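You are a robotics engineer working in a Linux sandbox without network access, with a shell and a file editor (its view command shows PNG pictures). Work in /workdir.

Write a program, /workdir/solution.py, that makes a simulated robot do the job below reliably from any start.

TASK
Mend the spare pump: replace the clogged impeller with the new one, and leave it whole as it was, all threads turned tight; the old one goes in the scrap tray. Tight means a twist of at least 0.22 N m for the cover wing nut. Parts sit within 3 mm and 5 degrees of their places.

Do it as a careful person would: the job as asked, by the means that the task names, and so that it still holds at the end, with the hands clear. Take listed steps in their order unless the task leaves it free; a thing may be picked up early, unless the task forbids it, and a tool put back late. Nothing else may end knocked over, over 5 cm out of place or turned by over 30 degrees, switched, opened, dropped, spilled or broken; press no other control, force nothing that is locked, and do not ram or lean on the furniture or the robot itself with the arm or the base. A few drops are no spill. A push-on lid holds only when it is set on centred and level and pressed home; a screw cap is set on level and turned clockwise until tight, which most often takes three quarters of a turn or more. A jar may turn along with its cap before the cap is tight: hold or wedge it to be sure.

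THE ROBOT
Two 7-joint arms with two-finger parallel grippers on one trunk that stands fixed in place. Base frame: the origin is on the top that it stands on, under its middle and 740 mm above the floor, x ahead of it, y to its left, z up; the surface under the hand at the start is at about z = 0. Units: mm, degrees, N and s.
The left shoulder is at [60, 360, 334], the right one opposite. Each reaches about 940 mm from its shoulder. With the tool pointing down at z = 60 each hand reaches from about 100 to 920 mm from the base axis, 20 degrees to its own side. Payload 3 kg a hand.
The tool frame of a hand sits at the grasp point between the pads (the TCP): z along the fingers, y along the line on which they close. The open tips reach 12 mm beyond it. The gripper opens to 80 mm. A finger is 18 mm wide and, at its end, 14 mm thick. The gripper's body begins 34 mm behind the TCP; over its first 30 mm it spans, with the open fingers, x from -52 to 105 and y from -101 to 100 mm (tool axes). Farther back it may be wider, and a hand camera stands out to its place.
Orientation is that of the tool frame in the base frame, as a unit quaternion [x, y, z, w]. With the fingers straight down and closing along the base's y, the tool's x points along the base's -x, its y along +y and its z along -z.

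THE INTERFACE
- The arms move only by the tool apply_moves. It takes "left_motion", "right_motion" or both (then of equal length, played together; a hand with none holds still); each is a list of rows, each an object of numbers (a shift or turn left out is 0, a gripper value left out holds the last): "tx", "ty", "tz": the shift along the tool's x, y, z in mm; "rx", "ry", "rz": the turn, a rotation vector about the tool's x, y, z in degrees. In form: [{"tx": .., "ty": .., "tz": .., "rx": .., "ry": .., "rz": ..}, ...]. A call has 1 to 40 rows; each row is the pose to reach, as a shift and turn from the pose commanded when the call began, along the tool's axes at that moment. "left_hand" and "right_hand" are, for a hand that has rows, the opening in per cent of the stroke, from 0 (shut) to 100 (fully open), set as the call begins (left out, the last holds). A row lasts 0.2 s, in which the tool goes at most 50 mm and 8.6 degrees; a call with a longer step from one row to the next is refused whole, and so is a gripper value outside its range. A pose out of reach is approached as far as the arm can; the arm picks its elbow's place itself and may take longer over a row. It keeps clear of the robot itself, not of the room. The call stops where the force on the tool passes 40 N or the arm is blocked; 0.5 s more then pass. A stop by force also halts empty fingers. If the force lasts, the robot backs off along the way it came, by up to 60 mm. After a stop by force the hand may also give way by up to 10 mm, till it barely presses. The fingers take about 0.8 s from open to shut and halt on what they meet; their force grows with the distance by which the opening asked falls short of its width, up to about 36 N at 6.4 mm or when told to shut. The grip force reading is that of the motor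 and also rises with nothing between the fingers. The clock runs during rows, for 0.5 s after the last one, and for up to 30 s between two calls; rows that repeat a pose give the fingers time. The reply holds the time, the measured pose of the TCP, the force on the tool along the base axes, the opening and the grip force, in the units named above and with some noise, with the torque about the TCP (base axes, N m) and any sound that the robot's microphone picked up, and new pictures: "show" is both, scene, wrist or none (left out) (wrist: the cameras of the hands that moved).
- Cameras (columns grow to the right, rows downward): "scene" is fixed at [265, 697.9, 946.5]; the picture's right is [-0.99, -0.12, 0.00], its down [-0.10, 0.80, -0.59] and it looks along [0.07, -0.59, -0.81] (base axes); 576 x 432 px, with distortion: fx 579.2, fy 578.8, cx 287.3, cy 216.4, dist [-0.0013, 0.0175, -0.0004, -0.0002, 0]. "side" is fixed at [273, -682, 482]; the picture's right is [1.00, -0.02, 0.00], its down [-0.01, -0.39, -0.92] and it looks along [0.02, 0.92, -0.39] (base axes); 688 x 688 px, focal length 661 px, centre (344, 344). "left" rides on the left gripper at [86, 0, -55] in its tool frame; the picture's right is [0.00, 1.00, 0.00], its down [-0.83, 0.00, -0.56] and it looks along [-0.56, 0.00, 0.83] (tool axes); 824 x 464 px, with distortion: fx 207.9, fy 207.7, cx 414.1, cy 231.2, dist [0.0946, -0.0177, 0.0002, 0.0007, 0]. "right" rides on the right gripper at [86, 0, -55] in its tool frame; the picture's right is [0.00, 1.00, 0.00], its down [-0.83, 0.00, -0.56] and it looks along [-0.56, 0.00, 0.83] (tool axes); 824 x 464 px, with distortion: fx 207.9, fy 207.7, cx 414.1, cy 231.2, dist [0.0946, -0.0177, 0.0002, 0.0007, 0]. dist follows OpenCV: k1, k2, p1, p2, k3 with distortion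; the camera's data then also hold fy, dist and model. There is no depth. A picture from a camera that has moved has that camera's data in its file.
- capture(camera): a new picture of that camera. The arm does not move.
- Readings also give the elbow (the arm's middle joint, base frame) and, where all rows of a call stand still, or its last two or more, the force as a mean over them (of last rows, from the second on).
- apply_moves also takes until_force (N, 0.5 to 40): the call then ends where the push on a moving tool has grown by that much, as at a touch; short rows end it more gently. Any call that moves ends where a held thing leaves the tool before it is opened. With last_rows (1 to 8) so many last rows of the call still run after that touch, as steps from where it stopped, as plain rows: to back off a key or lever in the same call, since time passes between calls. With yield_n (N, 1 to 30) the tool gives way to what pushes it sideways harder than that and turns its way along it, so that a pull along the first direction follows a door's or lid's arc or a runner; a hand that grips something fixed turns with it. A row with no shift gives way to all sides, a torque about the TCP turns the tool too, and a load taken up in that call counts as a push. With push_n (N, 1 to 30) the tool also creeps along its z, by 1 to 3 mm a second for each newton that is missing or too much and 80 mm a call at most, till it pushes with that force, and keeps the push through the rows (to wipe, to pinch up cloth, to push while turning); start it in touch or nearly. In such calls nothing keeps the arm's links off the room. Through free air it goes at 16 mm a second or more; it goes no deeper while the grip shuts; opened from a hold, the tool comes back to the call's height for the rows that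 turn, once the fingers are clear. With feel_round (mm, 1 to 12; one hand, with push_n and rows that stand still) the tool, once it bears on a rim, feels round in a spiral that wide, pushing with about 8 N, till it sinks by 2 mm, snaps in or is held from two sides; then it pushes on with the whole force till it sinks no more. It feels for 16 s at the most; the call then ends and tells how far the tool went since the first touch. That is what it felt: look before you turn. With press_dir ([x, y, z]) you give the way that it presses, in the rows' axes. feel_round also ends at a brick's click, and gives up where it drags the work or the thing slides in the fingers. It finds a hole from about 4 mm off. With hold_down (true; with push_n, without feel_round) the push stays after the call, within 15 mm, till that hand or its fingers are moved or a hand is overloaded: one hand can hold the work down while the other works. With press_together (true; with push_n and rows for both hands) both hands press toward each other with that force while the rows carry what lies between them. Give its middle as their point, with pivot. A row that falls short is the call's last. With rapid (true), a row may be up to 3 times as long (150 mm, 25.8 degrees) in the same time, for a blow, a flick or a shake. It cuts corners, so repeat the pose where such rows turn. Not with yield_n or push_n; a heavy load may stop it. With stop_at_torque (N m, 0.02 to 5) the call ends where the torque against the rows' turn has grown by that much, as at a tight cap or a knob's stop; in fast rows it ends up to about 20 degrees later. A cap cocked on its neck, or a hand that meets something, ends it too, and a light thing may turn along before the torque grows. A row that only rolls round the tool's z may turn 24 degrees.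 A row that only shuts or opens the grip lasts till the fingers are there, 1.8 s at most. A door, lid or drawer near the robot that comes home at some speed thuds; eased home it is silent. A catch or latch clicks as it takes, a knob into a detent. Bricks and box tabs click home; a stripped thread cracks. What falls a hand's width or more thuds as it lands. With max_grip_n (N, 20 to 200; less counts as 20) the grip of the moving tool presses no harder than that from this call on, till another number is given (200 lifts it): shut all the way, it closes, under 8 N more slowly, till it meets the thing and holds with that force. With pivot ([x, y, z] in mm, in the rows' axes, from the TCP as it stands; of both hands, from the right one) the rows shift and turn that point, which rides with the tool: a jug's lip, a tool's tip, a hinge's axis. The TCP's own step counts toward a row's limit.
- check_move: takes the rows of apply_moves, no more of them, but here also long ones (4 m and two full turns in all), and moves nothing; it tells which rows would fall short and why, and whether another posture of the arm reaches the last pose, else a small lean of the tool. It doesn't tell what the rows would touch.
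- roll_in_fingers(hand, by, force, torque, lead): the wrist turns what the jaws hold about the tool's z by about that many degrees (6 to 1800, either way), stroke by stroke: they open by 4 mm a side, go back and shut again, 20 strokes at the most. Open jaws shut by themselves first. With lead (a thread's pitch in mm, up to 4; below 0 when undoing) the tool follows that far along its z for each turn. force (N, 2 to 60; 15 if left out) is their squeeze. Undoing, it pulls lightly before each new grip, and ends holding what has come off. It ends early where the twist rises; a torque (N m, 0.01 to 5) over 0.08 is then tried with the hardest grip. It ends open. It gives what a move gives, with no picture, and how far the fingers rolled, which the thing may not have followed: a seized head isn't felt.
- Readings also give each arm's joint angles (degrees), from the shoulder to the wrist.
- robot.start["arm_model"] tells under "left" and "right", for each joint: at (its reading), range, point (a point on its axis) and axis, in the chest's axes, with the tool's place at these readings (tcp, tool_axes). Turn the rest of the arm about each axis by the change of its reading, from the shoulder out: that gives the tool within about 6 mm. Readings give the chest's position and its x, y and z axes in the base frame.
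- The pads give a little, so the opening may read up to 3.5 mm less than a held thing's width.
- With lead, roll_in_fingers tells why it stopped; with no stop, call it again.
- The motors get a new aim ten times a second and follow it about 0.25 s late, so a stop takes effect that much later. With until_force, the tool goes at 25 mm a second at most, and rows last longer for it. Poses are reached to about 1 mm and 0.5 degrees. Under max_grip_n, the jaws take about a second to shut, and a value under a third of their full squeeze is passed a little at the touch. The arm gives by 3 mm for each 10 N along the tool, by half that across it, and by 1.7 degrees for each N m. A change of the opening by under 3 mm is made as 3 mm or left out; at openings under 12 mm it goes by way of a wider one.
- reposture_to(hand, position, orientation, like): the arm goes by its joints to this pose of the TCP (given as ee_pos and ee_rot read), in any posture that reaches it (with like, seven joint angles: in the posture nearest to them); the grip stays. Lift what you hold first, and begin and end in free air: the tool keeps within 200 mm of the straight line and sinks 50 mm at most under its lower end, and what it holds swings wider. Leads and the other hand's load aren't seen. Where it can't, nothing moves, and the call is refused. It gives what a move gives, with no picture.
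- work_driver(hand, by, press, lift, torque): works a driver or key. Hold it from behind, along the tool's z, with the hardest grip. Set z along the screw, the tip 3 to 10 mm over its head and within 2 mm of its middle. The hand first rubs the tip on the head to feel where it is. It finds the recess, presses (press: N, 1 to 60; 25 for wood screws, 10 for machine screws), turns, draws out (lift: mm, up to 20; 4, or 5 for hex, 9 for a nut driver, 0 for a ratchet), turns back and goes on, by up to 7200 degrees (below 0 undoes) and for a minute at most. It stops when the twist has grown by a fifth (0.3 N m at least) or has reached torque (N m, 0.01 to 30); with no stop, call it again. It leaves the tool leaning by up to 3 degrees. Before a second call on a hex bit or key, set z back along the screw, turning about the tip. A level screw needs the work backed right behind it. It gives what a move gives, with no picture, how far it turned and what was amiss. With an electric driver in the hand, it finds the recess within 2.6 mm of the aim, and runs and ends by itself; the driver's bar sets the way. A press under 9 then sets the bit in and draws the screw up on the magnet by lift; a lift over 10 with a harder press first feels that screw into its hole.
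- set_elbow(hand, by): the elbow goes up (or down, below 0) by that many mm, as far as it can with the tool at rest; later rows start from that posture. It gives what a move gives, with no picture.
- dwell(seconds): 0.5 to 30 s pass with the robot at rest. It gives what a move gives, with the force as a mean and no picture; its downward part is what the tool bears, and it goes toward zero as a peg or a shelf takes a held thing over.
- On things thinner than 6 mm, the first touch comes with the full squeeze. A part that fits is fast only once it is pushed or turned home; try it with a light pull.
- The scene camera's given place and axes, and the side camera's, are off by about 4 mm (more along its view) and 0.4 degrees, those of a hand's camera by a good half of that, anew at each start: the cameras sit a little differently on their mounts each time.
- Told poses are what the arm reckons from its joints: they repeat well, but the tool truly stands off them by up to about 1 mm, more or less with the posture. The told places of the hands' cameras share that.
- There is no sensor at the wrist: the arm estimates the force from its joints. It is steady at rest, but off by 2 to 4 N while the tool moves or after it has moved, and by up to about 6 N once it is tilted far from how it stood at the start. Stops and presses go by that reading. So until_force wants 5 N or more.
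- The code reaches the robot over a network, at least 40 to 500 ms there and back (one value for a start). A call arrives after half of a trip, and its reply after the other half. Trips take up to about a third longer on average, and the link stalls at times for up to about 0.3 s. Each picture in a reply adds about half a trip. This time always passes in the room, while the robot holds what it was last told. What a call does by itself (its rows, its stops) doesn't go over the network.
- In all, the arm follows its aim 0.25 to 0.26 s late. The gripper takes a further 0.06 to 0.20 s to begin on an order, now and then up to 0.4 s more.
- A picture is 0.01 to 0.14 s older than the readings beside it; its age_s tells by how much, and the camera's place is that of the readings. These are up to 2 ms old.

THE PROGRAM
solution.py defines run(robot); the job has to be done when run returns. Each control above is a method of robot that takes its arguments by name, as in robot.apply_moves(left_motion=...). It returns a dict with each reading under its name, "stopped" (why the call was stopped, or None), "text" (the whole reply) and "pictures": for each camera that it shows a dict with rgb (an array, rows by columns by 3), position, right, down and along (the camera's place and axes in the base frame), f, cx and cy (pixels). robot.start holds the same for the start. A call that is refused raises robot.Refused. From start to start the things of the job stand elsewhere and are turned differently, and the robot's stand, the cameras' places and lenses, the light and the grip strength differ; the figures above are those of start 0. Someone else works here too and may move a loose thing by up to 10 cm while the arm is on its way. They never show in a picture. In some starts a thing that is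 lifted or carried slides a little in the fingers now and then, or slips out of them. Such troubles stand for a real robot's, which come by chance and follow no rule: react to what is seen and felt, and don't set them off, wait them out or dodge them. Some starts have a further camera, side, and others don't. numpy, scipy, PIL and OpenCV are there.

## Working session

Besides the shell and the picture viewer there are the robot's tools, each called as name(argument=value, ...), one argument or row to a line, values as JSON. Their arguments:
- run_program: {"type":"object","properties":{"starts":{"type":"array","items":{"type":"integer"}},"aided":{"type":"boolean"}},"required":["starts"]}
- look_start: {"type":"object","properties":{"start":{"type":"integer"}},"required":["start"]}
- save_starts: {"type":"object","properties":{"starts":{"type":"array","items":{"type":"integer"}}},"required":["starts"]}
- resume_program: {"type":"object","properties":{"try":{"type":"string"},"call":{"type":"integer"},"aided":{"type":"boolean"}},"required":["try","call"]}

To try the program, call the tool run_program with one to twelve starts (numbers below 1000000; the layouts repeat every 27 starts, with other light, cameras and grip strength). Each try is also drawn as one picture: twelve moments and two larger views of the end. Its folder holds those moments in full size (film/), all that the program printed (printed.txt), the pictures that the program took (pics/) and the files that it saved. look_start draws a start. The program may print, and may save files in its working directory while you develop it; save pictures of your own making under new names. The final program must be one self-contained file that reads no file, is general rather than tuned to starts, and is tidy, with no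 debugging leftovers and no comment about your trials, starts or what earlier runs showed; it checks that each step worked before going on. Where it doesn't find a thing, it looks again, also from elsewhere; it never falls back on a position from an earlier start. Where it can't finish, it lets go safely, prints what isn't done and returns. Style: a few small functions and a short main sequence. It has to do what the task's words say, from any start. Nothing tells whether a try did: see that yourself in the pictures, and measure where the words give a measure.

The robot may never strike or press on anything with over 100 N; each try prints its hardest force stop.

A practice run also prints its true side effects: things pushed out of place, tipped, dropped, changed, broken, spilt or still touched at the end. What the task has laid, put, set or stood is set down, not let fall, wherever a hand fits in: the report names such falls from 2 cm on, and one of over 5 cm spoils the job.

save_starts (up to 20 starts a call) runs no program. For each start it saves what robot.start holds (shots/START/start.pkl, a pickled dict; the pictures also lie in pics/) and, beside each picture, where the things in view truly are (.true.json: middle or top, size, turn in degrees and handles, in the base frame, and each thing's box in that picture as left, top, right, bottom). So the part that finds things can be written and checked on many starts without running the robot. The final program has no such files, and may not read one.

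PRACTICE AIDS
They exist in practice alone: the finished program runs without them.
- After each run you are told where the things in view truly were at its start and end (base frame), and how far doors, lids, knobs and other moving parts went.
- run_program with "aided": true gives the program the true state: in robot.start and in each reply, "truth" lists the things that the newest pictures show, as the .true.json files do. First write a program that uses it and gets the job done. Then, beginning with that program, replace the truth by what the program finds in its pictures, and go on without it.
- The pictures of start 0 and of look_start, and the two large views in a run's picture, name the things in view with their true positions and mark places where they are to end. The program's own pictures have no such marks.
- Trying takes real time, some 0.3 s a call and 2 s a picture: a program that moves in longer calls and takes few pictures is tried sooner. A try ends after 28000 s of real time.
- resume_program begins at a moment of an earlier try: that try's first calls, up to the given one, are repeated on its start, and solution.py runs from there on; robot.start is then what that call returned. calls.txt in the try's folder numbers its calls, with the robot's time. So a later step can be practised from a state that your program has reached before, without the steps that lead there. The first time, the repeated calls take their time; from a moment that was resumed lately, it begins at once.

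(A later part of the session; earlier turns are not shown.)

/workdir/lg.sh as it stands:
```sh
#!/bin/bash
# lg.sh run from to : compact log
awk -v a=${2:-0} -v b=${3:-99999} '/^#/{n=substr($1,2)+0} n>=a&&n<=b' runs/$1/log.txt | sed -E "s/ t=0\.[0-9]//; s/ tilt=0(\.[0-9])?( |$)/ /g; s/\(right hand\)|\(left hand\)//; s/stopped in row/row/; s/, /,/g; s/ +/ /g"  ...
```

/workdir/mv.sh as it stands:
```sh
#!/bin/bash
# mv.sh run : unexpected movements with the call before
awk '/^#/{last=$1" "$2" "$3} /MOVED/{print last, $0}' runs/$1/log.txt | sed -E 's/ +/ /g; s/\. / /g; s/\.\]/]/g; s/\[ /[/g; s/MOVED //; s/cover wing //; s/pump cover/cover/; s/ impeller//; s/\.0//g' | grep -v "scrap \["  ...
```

```bash
cd /workdir && W=200 ./lg.sh 024_start19 0 150 | grep -v "^ *check" | head -150
```

```text
#1 1.0 choose_arm>go p=[425.9,550.6,399.8] y=0.1 F=[-2.4,1.4,0.3] Mz=0.06 gap=80.0 
#2 2.4 choose_arm>go p=[563.7,15.4,400.3] y=0.1 F=[-1.2,1.2,0.1] Mz=0.12 gap=80.0 
#3 6.3 choose_arm>go p=[299.2,-230.0,399.6] y=89.8 F=[0.2,0.5,0.4] Mz=0.25 gap=80.0 
#4 9.9 choose_arm>go p=[299.2,229.8,399.9] y=-90.3 F=[-0.2,1.2,-0.5] Mz=0.17 gap=80.0 
#5 11.4 choose_arm>look p=[299.6,230.3,399.9] y=-90.1 F=[-0.4,0.9,-0.4] Mz=0.19 gap=80.0 
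#6 13.0 choose_arm>look p=[299.7,-229.6,399.6] y=89.7 F=[0.5,0.5,0.5] Mz=0.27 gap=80.0 
#7 19.3 choose_arm>stow p=[-342.2,933.8,272.2] y=125.0 F=[0.3,0.9,-2.2] Mz=0.15 gap=80.0 
#9 23.7 inspect>travel>go p=[292.5,202.1,300.0] y=90.2 F=[1.4,-1.4,-1.0] Mz=0.17 gap=80.0 
#10 25.2 inspect>look>look p=[292.8,201.8,300.4] y=90.2 F=[1.4,-1.4,-0.9] Mz=0.16 gap=80.0 
 FIT pump q=0.89 n=20 at [294.6 199.1 0. ] yaw=0.2 err=[-0.4 -0.9 0. ] eyaw=0 
#12 29.3 measure_pump>go p=[295.0,199.4,299.4] y=90.1 F=[-1.0,-0.8,0.5] Mz=0.17 gap=80.0 
#13 30.8 measure_pump>look>look p=[294.9,199.4,299.3] y=90.1 F=[-1.0,-0.9,0.5] Mz=0.17 gap=80.0 
#15 35.0 measure_pump>go p=[295.1,198.9,180.3] y=9.8 F=[-0.7,-1.0,1.2] Mz=0.17 gap=80.0 
#16 36.4 measure_pump>look>look p=[295.0,198.8,180.3] y=9.9 F=[-1.2,-0.1,-0.4] Mz=0.18 gap=80.0 
#18 40.6 measure_pump>go p=[294.0,198.9,179.6] y=90.2 F=[-0.1,-0.4,0.7] Mz=-0.01 gap=80.0 
#19 42.1 measure_pump>look>look p=[293.9,199.0,179.8] y=90.0 F=[-0.3,-0.3,0.7] Mz=-0.01 gap=80.0 
#21 46.1 measure_pump>go p=[295.0,199.7,180.5] y=170.2 F=[0.9,-0.9,0.1] Mz=0.06 gap=80.0 
#22 47.5 measure_pump>look>look p=[295.0,199.6,180.4] y=170.0 F=[1.0,-0.9,0.3] Mz=0.07 gap=80.0 
 CAL q=0.88 [-1.91,0.43,-0.7,0.25,-0.24,-0.17]
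#24 52.3 inspect>travel>go p=[267.8,-23.3,192.9] y=90.2 F=[-1.2,1.8,0.6] Mz=0.08 gap=80.0 
#25 53.7 inspect>look>look p=[267.7,-22.8,192.8] y=90.3 F=[-1.7,1.0,0.5] Mz=0.11 gap=80.0 
#27 56.6 inspect>travel>go p=[200.0,90.8,186.1] y=89.8 F=[0.3,-1.7,0.9] Mz=0.17 gap=80.0 
#28 58.0 inspect>look>look p=[200.2,90.6,186.0] y=89.9 F=[-0.1,-0.5,0.6] Mz=0.17 gap=80.0 
 FIT new impeller q=0.84 n=7 at [134.8 89.7 0. ] yaw=21.0 err=[0.8 0.7 0. ] eyaw=0 
#30 62.0 watch_pump>travel>go p=[295.2,268.1,179.5] y=89.9 F=[-2.0,-1.0,-1.2] Mz=0.22 gap=27.9 
#31 63.7 watch_pump>travel>go p=[294.4,268.9,149.8] y=89.8 F=[-0.6,1.5,0.4] Mz=0.18 gap=27.9 
#32 65.2 watch_pump>look>look p=[294.5,268.8,149.9] y=89.8 F=[0.0,1.4,0.2] Mz=0.18 gap=27.9 
 FIT pump q=0.85 n=0 at [294.9 201. 0. ] yaw=-0.0 err=[-0.1 1. 0. ] eyaw=-0 
 FIT wing nut q=0.85 n=40 at [294.9 268.9 93.4] yaw=89.9 err=[-0.1 0.9 -0.6] eyaw=-0 
#34 68.4 close_on>travel>go p=[295.2,269.0,135.1] y=89.9 F=[0.5,-1.0,0.1] Mz=0.15 gap=27.9 
#35 69.8 close_on>look>look p=[295.2,269.1,135.3] y=89.9 F=[1.2,-1.2,-0.1] Mz=0.11 gap=27.9 
 FIT wing nut q=0.82 n=0 at [294.8 268.9 93.3] yaw=90.7 err=[-0.2 0.9 -0.7] eyaw=1 
#36 71.8 grip_nut>close_on>go p=[294.6,268.4,131.4] y=89.9 F=[-0.4,-1.4,0.9] Mz=0.2 gap=27.9 
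#37 74.0 grip_nut>close_on>push p=[294.5,268.6,107.2] y=89.9 F=[0.2,0.0,1.5] Mz=0.27 gap=27.9 
#38 75.5 close_on>look>look p=[294.5,268.5,107.3] y=89.9 F=[0.0,0.0,1.6] Mz=0.27 gap=27.9 
 FIT wing nut q=0.84 n=0 at [294.9 268.9 93.8] yaw=90.2 err=[-0.1 0.9 -0.2] eyaw=0 
#39 77.5 grip_nut>close_on>go p=[294.5,268.4,107.2] y=89.9 F=[-1.4,0.7,1.0] Mz=0.24 gap=27.9 
#40 79.2 grip_nut>close_on>go p=[294.5,268.4,107.3] y=89.9 F=[-1.3,0.8,1.1] Mz=0.24 gap=27.9 
#41 80.9 grip_nut>close_on>grip p=[294.7,269.6,107.3] y=89.9 F=[-2.1,0.1,1.4] Mz=0.22 gap=15.9 
#42 83.6 fetch>unscrew>roll p=[294.6,268.3,107.3] y=165.1 F=[-2.3,-3.1,1.0] Mz=0.17 gap=15.1 
 MOVED cover wing nut [295. 268. 105.] y-90 t0 -> [295. 268. 105.] y-38 t0 z[94.0,116.0] | hand [-1.6 -0.3 -2.3] y-180 -> [-0.5 0.2 -2.3] y157
#43 85.7 unscrew>let_go>grip p=[294.6,268.3,107.3] y=165.1 F=[0.9,0.8,0.0] Mz=0.2 gap=28.1 
#44 87.1 unscrew>let_go>go p=[295.1,268.7,142.0] y=164.9 F=[-1.5,1.4,-0.4] Mz=0.11 gap=28.1 
#46 89.0 watch_pump>travel>go p=[295.2,269.0,179.5] y=164.9 F=[-0.3,-1.3,0.4] Mz=0.25 gap=28.1 
#47 92.3 watch_pump>travel>go p=[294.7,269.5,181.0] y=89.8 F=[-0.2,-3.0,0.9] Mz=0.08 gap=28.1 
#48 93.7 watch_pump>travel>go p=[295.5,267.8,148.9] y=90.0 F=[-0.8,0.0,2.1] Mz=0.29 gap=28.1 
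#49 95.3 watch_pump>look>look p=[295.5,267.7,149.1] y=90.0 F=[-0.8,0.2,2.1] Mz=0.28 gap=28.1 
 FIT pump q=0.86 n=0 at [294.9 201. 0. ] yaw=4.6 err=[-0.1 1. 0. ] eyaw=5 
 FIT wing nut q=0.45 POOR n=40 at [289.9 268.1 93.8] yaw=170.0 err=[-5.1 0.1 -0.2] eyaw=28 !!
 SAY Trouble: the wing nut is not to be seen on the pump
#50 97.9 regroup>go p=[295.1,268.1,180.3] y=90.0 F=[-0.3,-0.9,-0.4] Mz=0.14 gap=28.1 
#52 99.7 inspect>travel>go p=[290.0,267.9,189.2] y=90.0 F=[-0.4,-0.3,0.1] Mz=0.15 gap=28.1 
#53 101.1 inspect>look>look p=[290.0,268.0,189.7] y=90.0 F=[-0.3,0.0,-0.6] Mz=0.15 gap=28.1 
 FIT wing nut q=0.59 POOR n=20 at [289.9 268.1 93.8] yaw=170.0 err=[-5.1 0.1 -0.2] eyaw=28 !!
#55 104.0 watch_pump>travel>go p=[289.1,269.9,149.2] y=90.0 F=[-1.1,-0.7,1.2] Mz=0.21 gap=28.1 
#56 105.5 watch_pump>look>look p=[289.6,269.6,149.4] y=89.8 F=[-0.7,-0.8,0.5] Mz=0.2 gap=28.1 
 FIT pump q=0.81 n=0 at [295. 200.9 0. ] yaw=5.4 err=[0. 0.9 0. ] eyaw=5 
 FIT wing nut q=0.43 POOR n=40 at [289.1 268. 93.8] yaw=170.7 err=[-5.9 -0. -0.2] eyaw=29 !!
 SAY Trouble: the wing nut is not to be seen on the pump
#57 108.2 regroup>go p=[289.5,268.8,180.0] y=90.0 F=[-0.4,-1.4,-1.1] Mz=0.16 gap=28.1 
#59 110.2 inspect>travel>go p=[288.7,267.9,189.6] y=89.8 F=[-1.1,-1.4,-1.1] Mz=0.31 gap=28.1 
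#60 111.7 inspect>look>look p=[288.6,268.1,189.6] y=89.8 F=[-1.1,-1.4,-0.9] Mz=0.3 gap=28.1 
 FIT wing nut q=0.55 POOR n=20 at [289.1 268. 93.8] yaw=170.7 err=[-5.9 -0. -0.2] eyaw=29 !!
#62 114.5 inspect>travel>go p=[289.7,268.7,190.7] y=90.3 F=[-0.1,0.6,-0.5] Mz=0.29 gap=28.1 
#63 116.0 inspect>look>look p=[289.6,268.4,190.5] y=90.3 F=[0.1,1.3,-0.1] Mz=0.3 gap=28.1 
 FIT wing nut q=0.39 POOR n=0 at [289.1 268. 93.8] yaw=170.7 err=[-5.9 -0. -0.2] eyaw=29 !!
 FIT wing nut q=0.64 n=20 at [296.7 321.3 0. ] yaw=-151.3 err=[ 1.7 53.3 -94. ] eyaw=67 !!
#65 120.1 close_on>travel>go p=[297.5,321.8,179.6] y=43.7 t=12.3 F=[-0.2,0.0,1.1] Mz=0.2 gap=28.1 
#66 122.2 close_on>travel>go p=[298.6,322.6,43.5] y=43.8 t=11.8 F=[0.8,-0.6,0.7] Mz=0.22 gap=28.1 
#67 123.6 close_on>look>look p=[298.4,322.6,43.2] y=43.8 t=11.8 F=[1.6,-0.2,0.7] Mz=0.23 gap=28.1 
 FIT wing nut q=0.17 POOR n=0 at [296.7 321.3 0. ] yaw=-151.3 err=[ 1.7 53.3 -94. ] eyaw=67 !!
 SAY Trouble: the wing nut is not where it was
#68 125.9 regroup>go p=[298.8,321.8,178.9] y=43.8 t=12.0 F=[-0.7,0.3,0.3] Mz=0.15 gap=28.1 
#70 129.1 watch_pump>travel>go p=[300.9,133.1,180.9] y=89.8 F=[-1.1,0.3,0.6] Mz=0.08 gap=28.1 
#71 130.7 watch_pump>travel>go p=[301.1,134.3,150.3] y=90.2 F=[-0.9,0.0,1.1] Mz=0.13 gap=28.1 
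#72 132.1 watch_pump>look>look p=[301.2,134.3,150.0] y=90.2 F=[-0.5,0.3,0.9] Mz=0.12 gap=28.1 
 FIT pump q=0.67 n=0 at [294.8 200.3 0. ] yaw=5.3 err=[-0.2 0.3 0. ] eyaw=5 
 FIT wing nut q=0.53 POOR n=40 at [301.1 132.6 94. ] yaw=95.3 err=[6.1 0.6 0. ] eyaw=5 !!
 SAY Trouble: the wing nut is not to be seen on the pump
#73 134.8 regroup>go p=[300.7,133.3,179.6] y=89.8 F=[0.1,-1.2,0.4] Mz=0.08 gap=28.1 
#75 136.8 inspect>travel>go p=[301.0,133.5,190.2] y=89.8 F=[-0.9,0.0,-1.2] Mz=0.09 gap=28.1 
#76 138.2 inspect>look>look p=[301.0,133.5,189.9] y=89.8 F=[-0.9,-0.2,-1.0] Mz=0.09 gap=28.1 
 FIT wing nut q=0.46 POOR n=40 at [301.1 132.6 94. ] yaw=95.3 err=[6.1 0.6 0. ] eyaw=5 !!
#78 141.3 watch_pump>travel>go p=[300.9,132.2,149.7] y=89.8 F=[-0.7,1.1,0.6] Mz=0.12 gap=28.1 
#79 142.7 watch_pump>look>look p=[301.1,131.9,149.8] y=89.8 F=[-0.8,0.8,0.8] Mz=0.13 gap=28.1 
 FIT pump q=0.70 n=0 at [294.9 200.5 0. ] yaw=4.6 err=[-0.1 0.5 0. ] eyaw=5 
 FIT wing nut q=0.53 POOR n=40 at [300.3 132.8 94. ] yaw=94.6 err=[ 5.3 0.8 -0. ] eyaw=5 !!
 SAY Trouble: the wing nut is not to be seen on the pump
#80 145.6 regroup>go p=[301.1,132.2,179.6] y=90.4 F=[0.4,-0.5,-0.7] Mz=0.07 gap=28.1 
#82 147.4 inspect>travel>go p=[300.4,132.4,190.7] y=89.9 F=[0.2,-1.6,-0.8] Mz=0.09 gap=28.1 
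#83 149.0 inspect>look>look p=[300.4,132.4,190.5] y=90.0 F=[0.2,-1.3,-0.6] Mz=0.08 gap=28.1 
 FIT wing nut q=0.46 POOR n=40 at [300.3 132.8 94. ] yaw=94.6 err=[ 5.3 0.8 -0. ] eyaw=5 !!
#85 152.0 inspect>travel>go p=[300.4,132.4,190.5] y=90.0 F=[0.2,-1.2,-0.6] Mz=0.07 gap=28.1 
#86 153.4 inspect>look>look p=[300.4,132.4,190.5] y=90.0 F=[0.2,-1.5,-0.8] Mz=0.07 gap=28.1 
 FIT wing nut q=0.50 POOR n=0 at [300.3 132.8 94. ] yaw=94.6 err=[ 5.3 0.8 -0. ] eyaw=5 !!
 FIT wing nut q=0.52 POOR n=40 at [300.3 132.8 94. ] yaw=94.6 err=[ 5.3 0.8 -0. ] eyaw=5 !!
#88 157.9 locate>travel>go p=[299.9,-149.4,399.5] y=90.0 F=[-1.6,-0.5,2.0] Mz=-0.02 gap=28.1 
#89 159.4 locate>look>look p=[300.0,-149.3,399.4] y=90.0 F=[-1.1,0.0,1.5] Mz=-0.03 gap=28.1 
#91 164.4 inspect>travel>go p=[302.6,397.4,191.6] y=89.8 F=[-1.5,-0.4,0.0] Mz=0.06 gap=28.1 
#92 165.8 inspect>look>look p=[302.6,397.5,191.5] y=89.8 F=[-0.6,-0.9,1.1] Mz=0.13 gap=28.1 
 FIT wing nut q=0.00 POOR n=0 at [300.3 132.8 94. ] yaw=94.6 err=[ 5.3 0.8 -0. ] eyaw=5 !!
#94 168.5 locate>travel>go p=[301.4,396.9,263.4] y=89.8 F=[-1.1,0.1,1.9] Mz=0.1 gap=28.1 ['right hand out of reach,approached as far as the arm can: row 3 (row 3: the arm is stretched; short by 36.0 m
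#95 170.1 locate>travel>go p=[302.1,395.9,268.7] y=89.8 F=[-0.6,-0.2,1.2] Mz=0.07 gap=28.1 ['right hand out of reach,approached as far as the arm can: row 1 (row 1: the arm is stretched; short by 31.0
#96 171.8 locate>travel>go p=[301.4,395.2,273.8] y=89.8 F=[0.2,0.2,1.0] Mz=0.17 gap=28.1 ['right hand out of reach,approached as far as the arm can: row 1 (row 1: the arm is stretched; short by 26.0 m
#97 173.5 locate>travel>go p=[300.4,394.4,277.9] y=90.4 F=[-1.2,0.2,0.0] Mz=0.07 gap=28.1 ['right hand out of reach,approached as far as the arm can: row 1 (row 1: the arm is stretched; short by 23.0 
#98 175.0 locate>travel>go p=[301.0,394.0,281.5] y=90.4 F=[-0.2,0.4,-1.7] Mz=0.08 gap=28.1 ['right hand out of reach,approached as far as the arm can: row 1 (row 1: the arm is stretched; short by 19.0
 SAY Trouble: the right arm can't reach [303. 398. 300.]
#99 176.5 regroup>go p=[300.4,393.3,281.4] y=89.9 F=[-0.1,1.5,0.3] Mz=0.1 gap=28.1 
#100 180.1 watch_pump>travel>go p=[294.3,202.9,180.2] y=89.8 F=[0.4,-0.4,1.3] Mz=-0.04 gap=64.1 
#101 182.3 watch_pump>travel>go p=[295.5,199.0,164.5] y=90.3 F=[0.4,0.1,1.2] Mz=0.27 gap=64.1 
#102 183.8 watch_pump>look>look p=[295.5,199.1,164.4] y=90.3 F=[0.4,0.3,1.2] Mz=0.28 gap=64.1 
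 FIT pump q=0.68 n=0 at [294.7 200.5 0. ] yaw=4.7 err=[-0.3 0.5 0. ] eyaw=5 
 FIT cover q=0.73 n=40 at [294.7 200.6 79.9] yaw=12.9 err=[-0.3 0.6 -0.1] eyaw=13 
#103 187.1 close_on>travel>go p=[294.9,200.9,150.3] y=89.8 F=[-0.1,0.4,3.1] Mz=0.28 gap=64.1 
#104 188.6 close_on>look>look p=[294.7,200.9,150.5] y=89.8 F=[0.2,0.4,3.0] Mz=0.27 gap=64.1 
 FIT cover q=0.69 n=0 at [294.9 200.5 79.9] yaw=13.4 err=[-0.1 0.5 -0.1] eyaw=13 
#105 190.6 take_off>close_on>go p=[294.4,200.0,147.1] y=89.8 F=[0.1,0.6,1.3] Mz=0.18 gap=64.1 
#106 192.9 take_off>close_on>push p=[294.5,200.4,122.7] y=89.8 F=[-0.8,-1.1,1.0] Mz=0.19 gap=64.1 
#107 194.3 close_on>look>look p=[294.7,200.3,122.8] y=89.8 F=[-0.7,-1.2,1.0] Mz=0.19 gap=64.1 
 FIT cover q=0.75 n=0 at [294.9 200.5 80.1] yaw=13.4 err=[-0.1 0.5 0.1] eyaw=13 
#108 196.3 take_off>close_on>go p=[294.8,200.2,122.7] y=90.2 F=[-1.4,-1.0,-0.4] Mz=0.14 gap=64.1 
#109 198.6 take_off>close_on>grip p=[294.9,200.1,122.6] y=90.2 F=[-1.7,-1.1,-0.6] Mz=0.14 gap=38.0 
#110 200.7 fetch>take_off>push p=[294.8,200.1,122.7] y=90.2 F=[-1.7,-1.9,0.0] Mz=0.12 gap=38.0 ['row 5 : TOUCH']
#111 202.9 fetch>take_off>push p=[294.8,200.1,122.7] y=90.2 F=[-0.5,-0.8,0.4] Mz=0.07 gap=38.0 ['row 5 : TOUCH']
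#112 205.0 fetch>take_off>push p=[294.8,200.1,122.7] y=90.2 F=[-1.0,-0.1,0.2] Mz=0.09 gap=38.0 ['row 4 : TOUCH']
 SAY Trouble: the cover doesn't come off
#113 206.8 regroup>let_go>grip p=[294.8,200.0,122.7] y=90.2 F=[-0.9,-0.7,0.4] Mz=0.1 gap=63.9 
#114 208.2 regroup>let_go>go p=[295.0,199.5,157.4] y=90.2 F=[-0.5,-0.6,0.1] Mz=0.03 gap=63.9 
#115 209.7 regroup>go p=[295.4,199.6,179.8] y=89.7 F=[0.2,0.7,-0.1] Mz=-0.04 gap=63.9 
#116 211.2 watch_pump>travel>go p=[294.1,201.4,165.1] y=90.2 F=[-0.8,-1.9,1.6] Mz=0.19 gap=63.9 
#117 212.7 watch_pump>look>look p=[294.4,201.2,165.4] y=90.2 F=[-0.8,-1.9,1.7] Mz=0.19 gap=63.9 
 FIT pump q=0.69 n=0 at [294.8 200.6 0. ] yaw=4.7 err=[-0.2 0.6 0. ] eyaw=5 
 FIT cover q=0.73 n=40 at [294.8 200.6 80.1] yaw=12.6 err=[-0.2 0.6 0.1] eyaw=13 
#118 215.9 close_on>travel>go p=[294.4,199.8,150.2] y=90.2 F=[-1.2,-0.8,3.0] Mz=0.23 gap=63.9 
#119 217.3 close_on>look>look p=[294.6,199.7,150.4] y=90.2 F=[-1.3,-1.1,3.3] Mz=0.23 gap=63.9 
 FIT cover q=0.68 n=0 at [295.1 200.5 79.9] yaw=12.5 err=[ 0.1 0.5 -0.1] eyaw=13 
#120 219.3 take_off>close_on>go p=[294.8,201.0,146.9] y=89.8 F=[-1.0,-1.1,1.7] Mz=0.33 gap=63.9 
#121 221.6 take_off>close_on>push p=[294.8,201.3,123.2] y=89.8 F=[0.8,0.3,0.1] Mz=0.21 gap=63.9 
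#122 223.1 close_on>look>look p=[295.0,201.2,123.3] y=89.8 F=[0.5,0.1,0.0] Mz=0.2 gap=63.9 
 FIT cover q=0.75 n=0 at [294.9 200.4 79.8] yaw=12.1 err=[-0.1 0.4 -0.2] eyaw=12 
#123 225.0 take_off>close_on>go p=[295.0,201.0,122.2] y=89.8 F=[0.1,0.2,0.8] Mz=0.15 gap=63.9 
#124 227.3 take_off>close_on>grip p=[294.8,200.9,122.2] y=89.8 F=[-0.9,0.0,1.0] Mz=0.14 gap=38.0 
#125 229.5 fetch>take_off>push p=[294.8,200.9,122.2] y=89.8 F=[0.1,0.7,0.7] Mz=0.19 gap=38.0 ['row 4 : TOUCH']
#126 231.5 fetch>take_off>push p=[294.8,200.9,122.2] y=89.8 F=[0.2,0.4,0.1] Mz=0.2 gap=38.0 ['row 4 : TOUCH']
#127 233.6 fetch>take_off>push p=[294.8,200.9,122.2] y=89.8 F=[1.2,0.9,0.0] Mz=0.17 gap=38.0 ['row 4 : TOUCH']
 SAY Trouble: the cover doesn't come off
#128 235.4 regroup>let_go>grip p=[294.8,200.9,122.2] y=89.8 F=[0.8,0.1,0.0] Mz=0.18 gap=63.9 
#129 236.9 regroup>let_go>go p=[295.0,200.2,157.6] y=89.8 F=[0.3,0.8,0.0] Mz=0.23 gap=63.9 
#130 238.5 regroup>go p=[295.0,200.1,179.7] y=90.3 F=[-1.3,-0.3,0.4] Mz=0.16 gap=63.9 
#131 240.0 watch_pump>travel>go p=[294.4,201.8,164.6] y=89.8 F=[-0.7,0.8,0.1] Mz=0.09 gap=63.9 
```

```bash
cd /workdir && for s in 14 15 17 18 21 22 23 24 26 29 52; do echo == $s; ./mv.sh 024_start$s; grep -h "END cpu" runs/024_start$s/log.txt; done
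```

```text
== 14
#41 70.8 fetch>unscrew>roll nut [195 218 105] y-90 t0 -> [195 218 105] y-37 t0 z[94, 116] | hand [-0.2 0.2 -1.9] y-180 -> [-0.5 -0.1 -2.2] y158
#95 194 fetch>unscrew>roll nut [195 82 105] y-90 t0 -> [195 82 105] y-38 t0 z[94, 116] | hand [0.2 0.1 -2.5] y-179 -> [0.2 -0.3 -2.9] y158
#247 475.3 watch_pump>travel>go new [520 -118 284] y53 t0 -> [194 147 283] y30 t12 z[258, 308] | hand [-2.3 0.1 -15.8] y-52 -> [-2.9 -0.5 -15.9] y-53
#253 486.7 set_down>travel>go new [195 147 285] y30 t12 -> [521 -119 283] y38 t1 z[268, 299] | hand [-3.1 -0.1 -16 ] y-52 -> [-2.5 0.5 -16.1] y-52
#294 550 watch_pump>travel>go new [520 -121 284] y39 t0 -> [194 148 286] y30 t12 z[261, 311] | hand [-2.8 0.1 -15.6] y-52 -> [-2.9 0.2 -15.2] y-52
#300 561.5 set_down>travel>go new [195 147 286] y30 t12 -> [521 -120 284] y39 t0 z[269, 299] | hand [-2.8 0.2 -14.7] y-52 -> [-2 -0.4 -15.3] y-51
END cpu 63
== 15
#45 79.7 fetch>unscrew>roll nut [295 268 105] y-90 t0 -> [295 268 105] y-37 t0 z[94, 116] | hand [-0.8 -0.3 -2.2] y-180 -> [-1.4 0.1 -2.7] y158
#183 384.2 lay_aside>set_down>go shaft cap [301 40 54] y-120 t0 -> [300 40 15] y-149 t0 z[7, 23] | hand [0.5 -0.3 -5.5] y180 -> [0.7 -1.1 -6.3] y151
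#259 517.7 watch_pump>travel>go new [540 -119 285] y-67 t0 -> [295 197 285] y-89 t12 z[261, 308] | hand [-1.6 -0.3 -15.2] y-171 -> [-1.6 0.1 -15.1] y-171
#264 527.6 set_down>travel>go new [296 199 285] y-89 t12 -> [540 -120 283] y-79 t0 z[268, 298] | hand [-1.9 -0.7 -15.4] y-171 -> [-1.4 0.4 -15.9] y-169
#334 643.8 watch_pump>travel>go shaft cap [300 40 175] y-149 t0 -> [295 199 175] y-98 t0 z[167, 183] | hand [-0.1 0.2 -4.7] y151 -> [-1 0 -5.3] y172
#340 659.9 press_on>put_on shaft cap [295 201 112] y-99 t0 -> [295 199 106] y-102 t0 z[98, 114] | hand [-0.4 0.2 -5 ] y171 -> [-1 0 -4.6] y168
END cpu 33
== 17
#41 73.2 fetch>unscrew>roll nut [295 218 105] y-90 t0 -> [295 218 105] y-38 t0 z[94, 116] | hand [0.7 0.5 -2.4] y180 -> [0.9 -0.6 -2.5] y157
#95 200.5 fetch>unscrew>roll nut [295 82 105] y-90 t0 -> [295 82 105] y-37 t0 z[94, 116] | hand [1.3 0.2 -2.7] y180 -> [1.2 -0.8 -2.8] y157
END cpu 34
== 18
#43 68.3 fetch>unscrew>roll nut [245 218 105] y-90 t0 -> [245 218 105] y-38 t0 z[94, 116] | hand [0.3 -0.2 -2.1] y-179 -> [0.5 -0.2 -2.3] y158
#103 193 fetch>unscrew>roll nut [245 82 105] y-90 t0 -> [245 82 105] y-37 t0 z[94, 116] | hand [1 -0.3 -2.3] y-180 -> [0.7 -0.2 -2.7] y158
#160 318.3 set_down>travel>go cover [244 150 164] y-90 t0 -> [234 318 163] y-23 t3 z[134, 193] | hand [0.9 0 -16.5] y-180 -> [-3.8 -0.3 -20 ] y-172
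#161 319.4 set_down>travel>go cover [234 318 163] y-23 t3 -> [232 316 164] y-24 t4 z[133, 195] | hand [-3.8 -0.3 -20 ] y-172 -> [-7.5 -0.4 -18.8] y-173
#162 320.8 set_down>travel>go cover [232 316 164] y-24 t4 -> [245 311 26] y-3 t1 z[-1, 53] | hand [-7.5 -0.4 -18.8] y-173 -> [-41.5 -12.8 -147.9] y-154
#280 503.4 close_on>travel>go cover [381 -259 26] y-45 t0 -> [307 -285 26] y-47 t0 z[0, 51] | hand [-57.8 142.2 -273.7] y-135 -> [-84.4 211.8 -31.7] y-136
#361 617.2 set_down>travel>go cover [306 -286 162] y-48 t0 -> [231 304 160] y-17 t2 z[132, 188] | hand [-2.6 -0.6 -17.3] y179 -> [-6.8 -0.1 -19.2] y-166
#362 619 set_down>travel>go cover [231 304 160] y-17 t2 -> [231 314 161] y-11 t6 z[126, 196] | hand [-6.8 -0.1 -19.2] y-166 -> [-10.9 -0.3 -18.8] y-162
#364 621.6 set_down>travel>go cover [230 316 162] y-11 t7 -> [231 315 141] y-14 t8 z[103, 178] | hand [-11.8 -0.9 -17.8] y-161 -> [-18 0.1 -15.5] y-164
#369 627.1 regroup>go cover [231 315 141] y-14 t8 -> [228 313 159] y-14 t18 z[105, 212] | hand [-18.1 -0 -15.1] y-164 -> [-21.2 -0.3 -13 ] y-164
#378 644.7 lay_aside>set_down>push cover [460 -260 51] y-74 t18 -> [461 -257 36] y-74 t12 z[-8, 81] | hand [-21.1 -0.1 -13.5] y-164 -> [-19.2 -0.6 -15.3] y-164
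#379 646.6 lay_aside>set_down>push cover [461 -257 36] y-74 t12 -> [460 -256 30] y-74 t7 z[-7, 68] | hand [-19.2 -0.6 -15.3] y-164 -> [-18 0.2 -16.5] y-164
#381 649.5 set_down>let_go>grip cover [461 -256 30] y-74 t6 -> [461 -258 26] y-73 t0 z[0, 51] | hand [-18 -0.7 -16.3] y-164 -> [-20.8 -0.6 -19.8] y-163
#432 725.2 start_thread>put_on>push nut [245 218 119] y-170 t1 -> [245 218 113] y-165 t0 z[101, 124] | hand [0.6 -0.3 -1.7] y15 -> [0.7 -0.1 -1.2] y20
END cpu 52
== 21
#41 63.2 fetch>unscrew>roll nut [245 268 105] y-90 t0 -> [245 268 105] y-38 t0 z[94, 116] | hand [-0.2 -0.5 -2.4] y180 -> [-0.4 0.1 -2.7] y157
#110 190.3 fetch>unscrew>roll nut [245 132 105] y-90 t0 -> [245 132 105] y-37 t0 z[94, 116] | hand [0.8 -0.3 -2.8] y180 -> [0.3 -0 -3.4] y158
#327 527.4 press_on>let_go>grip shaft cap [245 200 105] y-90 t1 -> [245 197 108] y-85 t24 z[96, 120] | hand [-0.7 -0.4 -3.7] y180 -> [-3.2 -0.5 -0.7] y-175
#350 560.1 mount>put_on>go shaft cap [245 197 108] y-85 t24 -> [244 197 107] y-78 t21 z[94, 119] | hand [-2.5 -1.9 -62.2] y-175 -> [-2.8 0.9 -40.5] y-168
#353 563.7 mount>put_on>go shaft cap [244 197 107] y-78 t23 -> [244 198 107] y-78 t20 z[94, 119] | hand [-3 0.3 -40.3] y-168 -> [-2.6 0.5 -40.6] y-168
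#356 573.1 mount>put_on shaft cap [244 197 107] y-79 t23 -> [244 194 108] y-76 t38 z[94, 123] | hand [-3.2 0.8 -40.5] y-169 -> [-2.1 0.7 -34.1] y-167
#361 580 mount>put_on>go shaft cap [244 194 108] y-76 t38 -> [245 200 106] y-105 t0 z[98, 114] | hand [-5.6 0.1 -61.9] y-166 -> [-1 -1 -41.2] y165
#384 614.1 watch_pump>travel>go nut [360 -161 179] y-92 t0 -> [244 268 179] y-5 t0 z[167, 190] | hand [0.7 -1.2 -1.2] y180 -> [-0.6 0.2 -1.9] y180
END cpu 40
== 22
#41 68.1 fetch>unscrew>roll nut [245 218 105] y-90 t0 -> [245 218 105] y-38 t0 z[94, 116] | hand [0.5 -0.1 -1.9] y180 -> [0.2 -0 -2.2] y157
#95 190.7 fetch>unscrew>roll nut [245 82 105] y-90 t0 -> [245 82 105] y-37 t0 z[94, 116] | hand [0.9 0 -2.8] y-180 -> [1 -0 -3.3] y158
#244 457.2 close_on>travel>go new [119 -12 15] y7 t0 -> [117 -74 15] y5 t0 z[0, 30] | hand [-33.3 -0.5 -161.5] y173 -> [8.2 58.5 -46.7] y171
END cpu 34
== 23
#41 61.7 fetch>unscrew>roll nut [245 218 105] y-90 t0 -> [245 218 105] y-38 t0 z[94, 116] | hand [-0.4 -0.6 -1.8] y-180 -> [-1.4 0 -2 ] y157
#96 175.3 fetch>unscrew>roll nut [245 82 105] y-90 t0 -> [245 82 105] y-38 t0 z[94, 116] | hand [0.7 -0.4 -2.7] y-179 -> [0.1 -0.2 -3.1] y158
#336 586.8 close_on>travel>go nut [341 20 11] y-30 t0 -> [379 64 11] y-31 t0 z[0, 23] | hand [-0.5 0.8 -168.9] y-180 -> [-10.7 -56.3 -31.1] y179
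END cpu 43
== 24
#43 63.1 fetch>unscrew>roll nut [245 218 105] y-90 t0 -> [245 218 105] y-38 t0 z[94, 116] | hand [0.8 -0.5 -2 ] y-180 -> [0.5 0 -2.3] y157
#97 163 fetch>unscrew>roll nut [245 82 105] y-90 t0 -> [245 82 105] y-38 t0 z[94, 116] | hand [1 -0.3 -2.6] y-180 -> [1.3 0.2 -3.2] y157
#152 271.1 set_down>travel>go cover [244 150 163] y-91 t0 -> [234 318 164] y-20 t3 z[135, 193] | hand [1 0.2 -16.8] y179 -> [-5.1 0 -19 ] y-169
#153 271.9 set_down>travel>go cover [234 318 164] y-20 t3 -> [236 301 75] y-21 t3 z[44, 105] | hand [-5.1 0 -19 ] y-169 -> [-22.3 8.9 -107.7] y-171
#154 272.9 set_down>travel>go cover [236 301 75] y-21 t3 -> [233 287 26] y-21 t0 z[0, 51] | hand [-22.3 8.9 -107.7] y-171 -> [-38.2 15.6 -143.5] y-172
#247 385.7 close_on>travel>go new [112 3 15] y-72 t0 -> [93 56 15] y-70 t0 z[0, 30] | hand [-65.3 -0.2 -151 ] y98 -> [-7.4 -55.8 -45.8] y100
#248 386.5 close_on>look>look new [93 56 15] y-70 t0 -> [88 68 15] y-70 t0 z[0, 30] | hand [-7.4 -55.8 -45.8] y100 -> [-4.6 -68.7 -47.2] y100
END cpu 37
== 26
#42 63.7 fetch>unscrew>roll nut [295 218 105] y-90 t0 -> [295 218 105] y-38 t0 z[94, 116] | hand [-0.4 -0.2 -2.4] y-180 -> [-0.7 0.2 -2.6] y157
#77 152.1 set_down>travel>go nut [295 218 178] y121 t0 -> [442 -100 177] y162 t0 z[166, 188] | hand [0.2 -0.1 -2.2] y0 -> [-0.1 0 -2.2] y11
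#99 181.7 fetch>unscrew>roll nut [295 82 105] y-90 t0 -> [295 82 105] y-37 t0 z[94, 116] | hand [0.7 -0.2 -2.3] y180 -> [0.5 -0.1 -2.7] y158
#160 296.8 set_down>travel>go nut [295 82 178] y-66 t1 -> [500 -119 176] y-52 t0 z[165, 188] | hand [1 -0.5 -2.5] y180 -> [0.7 0.3 -3.4] y-172
#401 677.3 watch_pump>travel>go nut [499 -119 178] y-52 t1 -> [296 83 177] y-13 t0 z[166, 188] | hand [0 0.2 -2.1] y180 -> [-0.3 -0.1 -2.9] y172
END cpu 38
== 29
#41 63.3 fetch>unscrew>roll nut [195 218 105] y-90 t0 -> [195 218 105] y-38 t0 z[94, 116] | hand [-0.2 -0.8 -2.3] y-180 -> [-0.3 0.3 -2.6] y158
END cpu 38
== 52
#42 65.9 fetch>unscrew>roll nut [295 -132 105] y-90 t0 -> [295 -132 105] y-37 t0 z[94, 116] | hand [0.1 0 -2.3] y1 -> [0.3 -0.2 -2.6] y-22
#126 219.3 fetch>unscrew>roll nut [295 -268 105] y-90 t0 -> [295 -268 105] y-38 t0 z[94, 116] | hand [-0.3 0.1 -2.4] y1 -> [-0.6 -0.1 -2.5] y-22
#248 417.5 set_down>travel>go clogged [296 -200 285] y-89 t0 -> [469 -352 285] y-15 t12 z[263, 308] | hand [0 0.2 -14.9] y1 -> [-0.7 -0.5 -15.8] y0
#252 426.8 scrap>set_down>push clogged [470 -350 34] y-14 t12 -> [469 -350 21] y-14 t3 z[4, 38] | hand [-0.7 0.1 -14.7] y1 -> [-1.8 -0.3 -14.6] y1
#253 428.3 scrap>set_down>push clogged [469 -350 21] y-14 t3 -> [469 -349 19] y-14 t0 z[4, 34] | hand [-1.8 -0.3 -14.6] y1 -> [-2.3 0.4 -14.6] y1
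END cpu 38
```

```bash
cd /workdir && cat vt.py tools.py | head -90; W=330 ./lg.sh 024_start18 157 163; echo; W=330 ./lg.sh 024_start24 150 155; echo; W=330 ./lg.sh 024_start18 359 366
```

```text
from tools import *
import time
exec(open('/workdir/src/a_vision.py').read()); exec(open('/workdir/src/b_parts.py').read())
np.set_printoptions(suppress=True, precision=2, linewidth=200)
FLIP = np.diag([-1., 1, -1])
def view(f, cam, gap=80):
    p = pk(f); return View(p, cam, Thing(fingers(p.get('gap', gap)) + PALM, p['ee_pos'], Rotation.from_quat(p['ee_rot']).as_matrix() @ FLIP))
def tr(v, name): return [t for t in v.picture['truth'] if t['name'] == name]
def overlay(v, things, k=4, box=None, pad=15, gain=1.4, size=None):
    pts = []
    for t in things:
        p, w = t.edges(v, [o for o in things if o is not t]); pts.append(v.project(t.world(p)))
    pts = np.vstack(pts)
    if box is None: box = np.r_[np.maximum(pts.min(0) - pad, 0), np.minimum(pts.max(0) + pad, [824, 464])].astype(int)
    if size: k = size / max(box[2] - box[0], box[3] - box[1])
    im = crop(v.picture, tuple(box), k, False, gain)
    for u in (pts - box[:2] + 0.5) * k - 0.5: cv2.circle(im, tuple(np.round(u * 16).astype(int)), 20, (255, 0, 255), -1, cv2.LINE_AA, 4)
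    return im[::-1, ::-1].copy()
def views(run):
    d=run if run.startswith('runs') else 'runs/'+run
    out={}; cams={}
    files=sorted(glob.glob(d+'/pics/*.png')); V=pk(d+'/views.pkl')
    files=[f for f in files if not os.path.basename(f).startswith('000_')]
    assert len(files)==len(V),(len(files),len(V))
    return {v['n']:dict(v,file=f) for f,v in zip(files,V)}
def mk(v, mount=None):
    cam=Camera(); cam.mount=v['mount'] if mount is None else mount; cam.wood=v['wood']
    p=dict(v['meta'],rgb=cv2.cvtColor(cv2.imread(v['file']),cv2.COLOR_BGR2RGB),truth=v['truth'])
    return View(p,cam,Thing(fingers(v['gap'])+PALM,v['ee_pos'],Rotation.from_quat(v['ee_rot']).as_matrix()@FLIP))
import pickle, json, numpy as np, cv2, glob, os
def load(s): return pickle.load(open(f'/workdir/shots/{s}/start.pkl','rb'))
def truth(s): return json.load(open(f'/workdir/shots/{s}/pics/000_scene.true.json'))['things']
def pk(p): return pickle.load(open(p,'rb'))
def bgr(p): return cv2.cvtColor(p['rgb'],cv2.COLOR_RGB2BGR)
def crop(p,box=None,k=3,flip=True,gain=1.0):
    im=bgr(p) if isinstance(p,dict) else p
    if box: im=im[box[1]:box[3],box[0]:box[2]]
    im=cv2.resize(im,None,fx=k,fy=k,interpolation=cv2.INTER_CUBIC)
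    if gain!=1: im=np.clip(255*(im/255.)**(1/gain),0,255).astype(np.uint8)
    return im[::-1,::-1].copy() if flip else im
def sheet(ims,n,name):
    h=max(i.shape[0] for i in ims); w=max(i.shape[1] for i in ims)
    ims=[cv2.copyMakeBorder(i,0,h-i.shape[0],0,w-i.shape[1],0) for i in ims]
    while len(ims)%n: ims.append(np.zeros_like(ims[0]))
    cv2.imwrite(name,np.vstack([np.hstack(ims[i:i+n]) for i in range(0,len(ims),n)]))
def proj(p,X):
    X=np.asarray(X,float); d=X-p['position']
    z=d@p['along']; x=d@p['right']/z; y=d@p['down']/z
    k1,k2,p1,p2,k3=p.get('dist',[0]*5); r2=x*x+y*y; g=1+k1*r2+k2*r2**2+k3*r2**3
    return np.stack([p['cx']+p['f']*(x*g+2*p1*x*y+p2*(r2+2*x*x)),p['cy']+p.get('fy',p['f'])*(y*g+p1*(r2+2*y*y)+2*p2*x*y)],-1)
def ortho(p,c,z,half,res=0.2,grid=10,gain=1.4,ax=((0,-1,0),(-1,0,0))):
    s=np.arange(-half,half+res/2,res); U,V=np.meshgrid(s,s)
    X=np.r_[c[:2],z]+U[...,None]*np.array(ax[0])+V[...,None]*np.array(ax[1])
    uv=proj(p,X).astype(np.float32)
    im=cv2.remap(bgr(p),uv[...,0],uv[...,1],cv2.INTER_CUBIC)
    im=np.clip(255*(im/255.)**(1/gain),0,255).astype(np.uint8)
    if grid:
        o=im.copy()
        for g in np.arange(-(half//grid)*grid,half+1,grid):
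            k=int(round((g+half)/res)); col=(0,255,255) if g==0 else (255,255,255)
            cv2.line(o,(k,0),(k,len(s)),col,1); cv2.line(o,(0,k),(len(s),k),col,1)
        im=cv2.addWeighted(im,.7,o,.3,0)
    return im
#157 314.3 fetch>take_off>push p=[244.1,149.2,150.2] y=90.2 F=[-1.2,-0.9,-4.2] Mz=-0.12 gap=38.0 
#159 315.8 set_down>travel>go p=[244.0,149.2,180.5] y=90.0 F=[-2.0,0.1,-3.8] Mz=-0.03 gap=38.0 
#160 318.3 set_down>travel>go p=[230.3,319.7,183.0] y=149.3 F=[13.2,-1.5,3.1] Mz=-0.3 gap=37.5 
 MOVED pump cover [244. 150. 164.] y-90 t0 -> [234. 318. 163.] y-23 t3 z[134.0,193.0] | hand [ 0.9 0. -16.5] y-180 -> [ -3.8 -0.3 -20. ] y-172
#161 319.4 set_down>travel>go p=[225.2,319.4,182.8] y=149.4 F=[23.1,-4.7,8.8] Mz=-0.14 gap=37.7 
 MOVED pump cover [234. 318. 163.] y-23 t3 -> [232. 316. 164.] y-24 t4 z[133.0,195.0] | hand [ -3.8 -0.3 -20. ] y-172 -> [ -7.5 -0.4 -18.8] y-173
#162 320.8 set_down>travel>go p=[205.9,319.9,174.8] y=151.0 t=1.3 F=[-0.3,0.5,0.7] Mz=-0.12 gap=0.0 ['heard: thud','row 1 : the held thing left the tool']
 MOVED pump cover [232. 316. 164.] y-24 t4 -> [245. 311. 26.] y-3 t1 z[-1.0,53.0] | hand [ -7.5 -0.4 -18.8] y-173 -> [ -41.5 -12.8 -147.9] y-154
 SAY Trouble: a part slipped out of the fingers
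#163 321.9 regroup>go p=[205.6,319.9,179.9] y=150.0 F=[-1.8,-0.7,0.6] Mz=-0.12 gap=0.0 
 check 2: the arm would meet the other arm; short by 2.0 mm and 7.0 degrees;
 check 2: the arm would meet the other arm; short by 58.0 mm and 29.0 degree

#151 268.9 set_down>travel>go p=[244.2,149.0,179.8] y=89.7 F=[-0.2,-0.4,-6.8] Mz=-0.09 gap=37.9 
#152 271.1 set_down>travel>go p=[229.5,320.6,183.0] y=149.1 F=[16.2,-1.8,1.1] Mz=-0.42 gap=37.2 
 MOVED pump cover [244. 150. 163.] y-91 t0 -> [234. 318. 164.] y-20 t3 z[135.0,193.0] | hand [ 1. 0.2 -16.8] y179 -> [ -5.1 0. -19. ] y-169
#153 271.9 set_down>travel>go p=[221.5,319.3,182.8] y=149.9 F=[13.1,-0.7,0.7] Mz=-0.14 gap=37.2 
 MOVED pump cover [234. 318. 164.] y-20 t3 -> [236. 301. 75.] y-21 t3 z[44.0,105.0] | hand [ -5.1 0. -19. ] y-169 -> [ -22.3 8.9 -107.7] y-171
#154 272.9 set_down>travel>go p=[209.3,319.2,169.8] y=150.9 F=[-0.7,-0.6,-1.0] Mz=-0.11 gap=0.0 ['heard: thud','row 1 : the held thing left the tool']
 MOVED pump cover [236. 301. 75.] y-21 t3 -> [233. 287. 26.] y-21 t0 z[0.0,51.0] | hand [ -22.3 8.9 -107.7] y-171 -> [ -38.2 15.6 -143.5] y-172
 SAY Trouble: a part slipped out of the fingers
#155 273.7 regroup>go p=[209.8,319.0,180.2] y=149.9 F=[-1.1,-1.5,-3.8] Mz=-0.16 gap=0.0 

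#360 613.1 set_down>travel>go p=[306.3,-287.3,179.4] y=132.9 t=12.3 F=[-1.2,-0.6,-3.3] Mz=0.03 gap=38.0 
#361 617.2 set_down>travel>go p=[228.6,305.3,180.2] y=149.0 t=11.7 F=[6.0,-1.8,1.0] Mz=-0.26 gap=36.8 ['right hand out of reach,approached as far as the arm can: row 16 (row 16: the arm would meet the other arm; short by 14.0 mm and 0.0 degrees)']
 MOVED pump cover [ 306. -286. 162.] y-48 t0 -> [231. 304. 160.] y-17 t2 z[132.0,188.0] | hand [ -2.6 -0.6 -17.3] y179 -> [ -6.8 -0.1 -19.2] y-166
#362 619.0 set_down>travel>go p=[224.8,317.3,181.5] y=150.9 t=11.2 F=[12.8,-11.7,2.7] Mz=0.16 gap=37.0 
 MOVED pump cover [231. 304. 160.] y-17 t2 -> [231. 314. 161.] y-11 t6 z[126.0,196.0] | hand [ -6.8 -0.1 -19.2] y-166 -> [-10.9 -0.3 -18.8] y-162
#363 620.0 set_down>travel>go p=[222.8,319.1,181.9] y=149.8 t=12.1 F=[16.3,-11.7,3.7] Mz=0.17 gap=37.0 
#364 621.6 set_down>travel>go p=[218.8,322.2,160.0] y=149.6 t=12.6 F=[10.5,-3.6,4.7] Mz=0.09 gap=36.6 ['right hand out of reach,approached as far as the arm can: row 1 (row 1: the arm would meet the other arm; short by 10.0 mm and 0.0 degrees)']
 MOVED pump cover [230. 316. 162.] y-11 t7 -> [231. 315. 141.] y-14 t8 z[103.0,178.0] | hand [-11.8 -0.9 -17.8] y-161 -> [-18. 0.1 -15.5] y-164
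#365 622.6 set_down>travel>go p=[218.5,322.2,159.8] y=149.6 t=12.6 F=[10.5,-3.5,4.8] Mz=0.08 gap=36.6 ['right hand out of reach,approached as far as the arm can: row 1 (row 1: the arm would meet the other arm; short by 36.0 mm and 0.0 degrees)']
#366 623.7 set_down>travel>go p=[218.5,322.2,159.8] y=149.6 t=12.6 F=[10.6,-3.3,4.7] Mz=0.06 gap=36.6 ['right hand out of reach,approached as far as the arm can: row 1 (row 1: the arm would meet the other arm; short by 36.0 mm and 0.0 degrees)']
```

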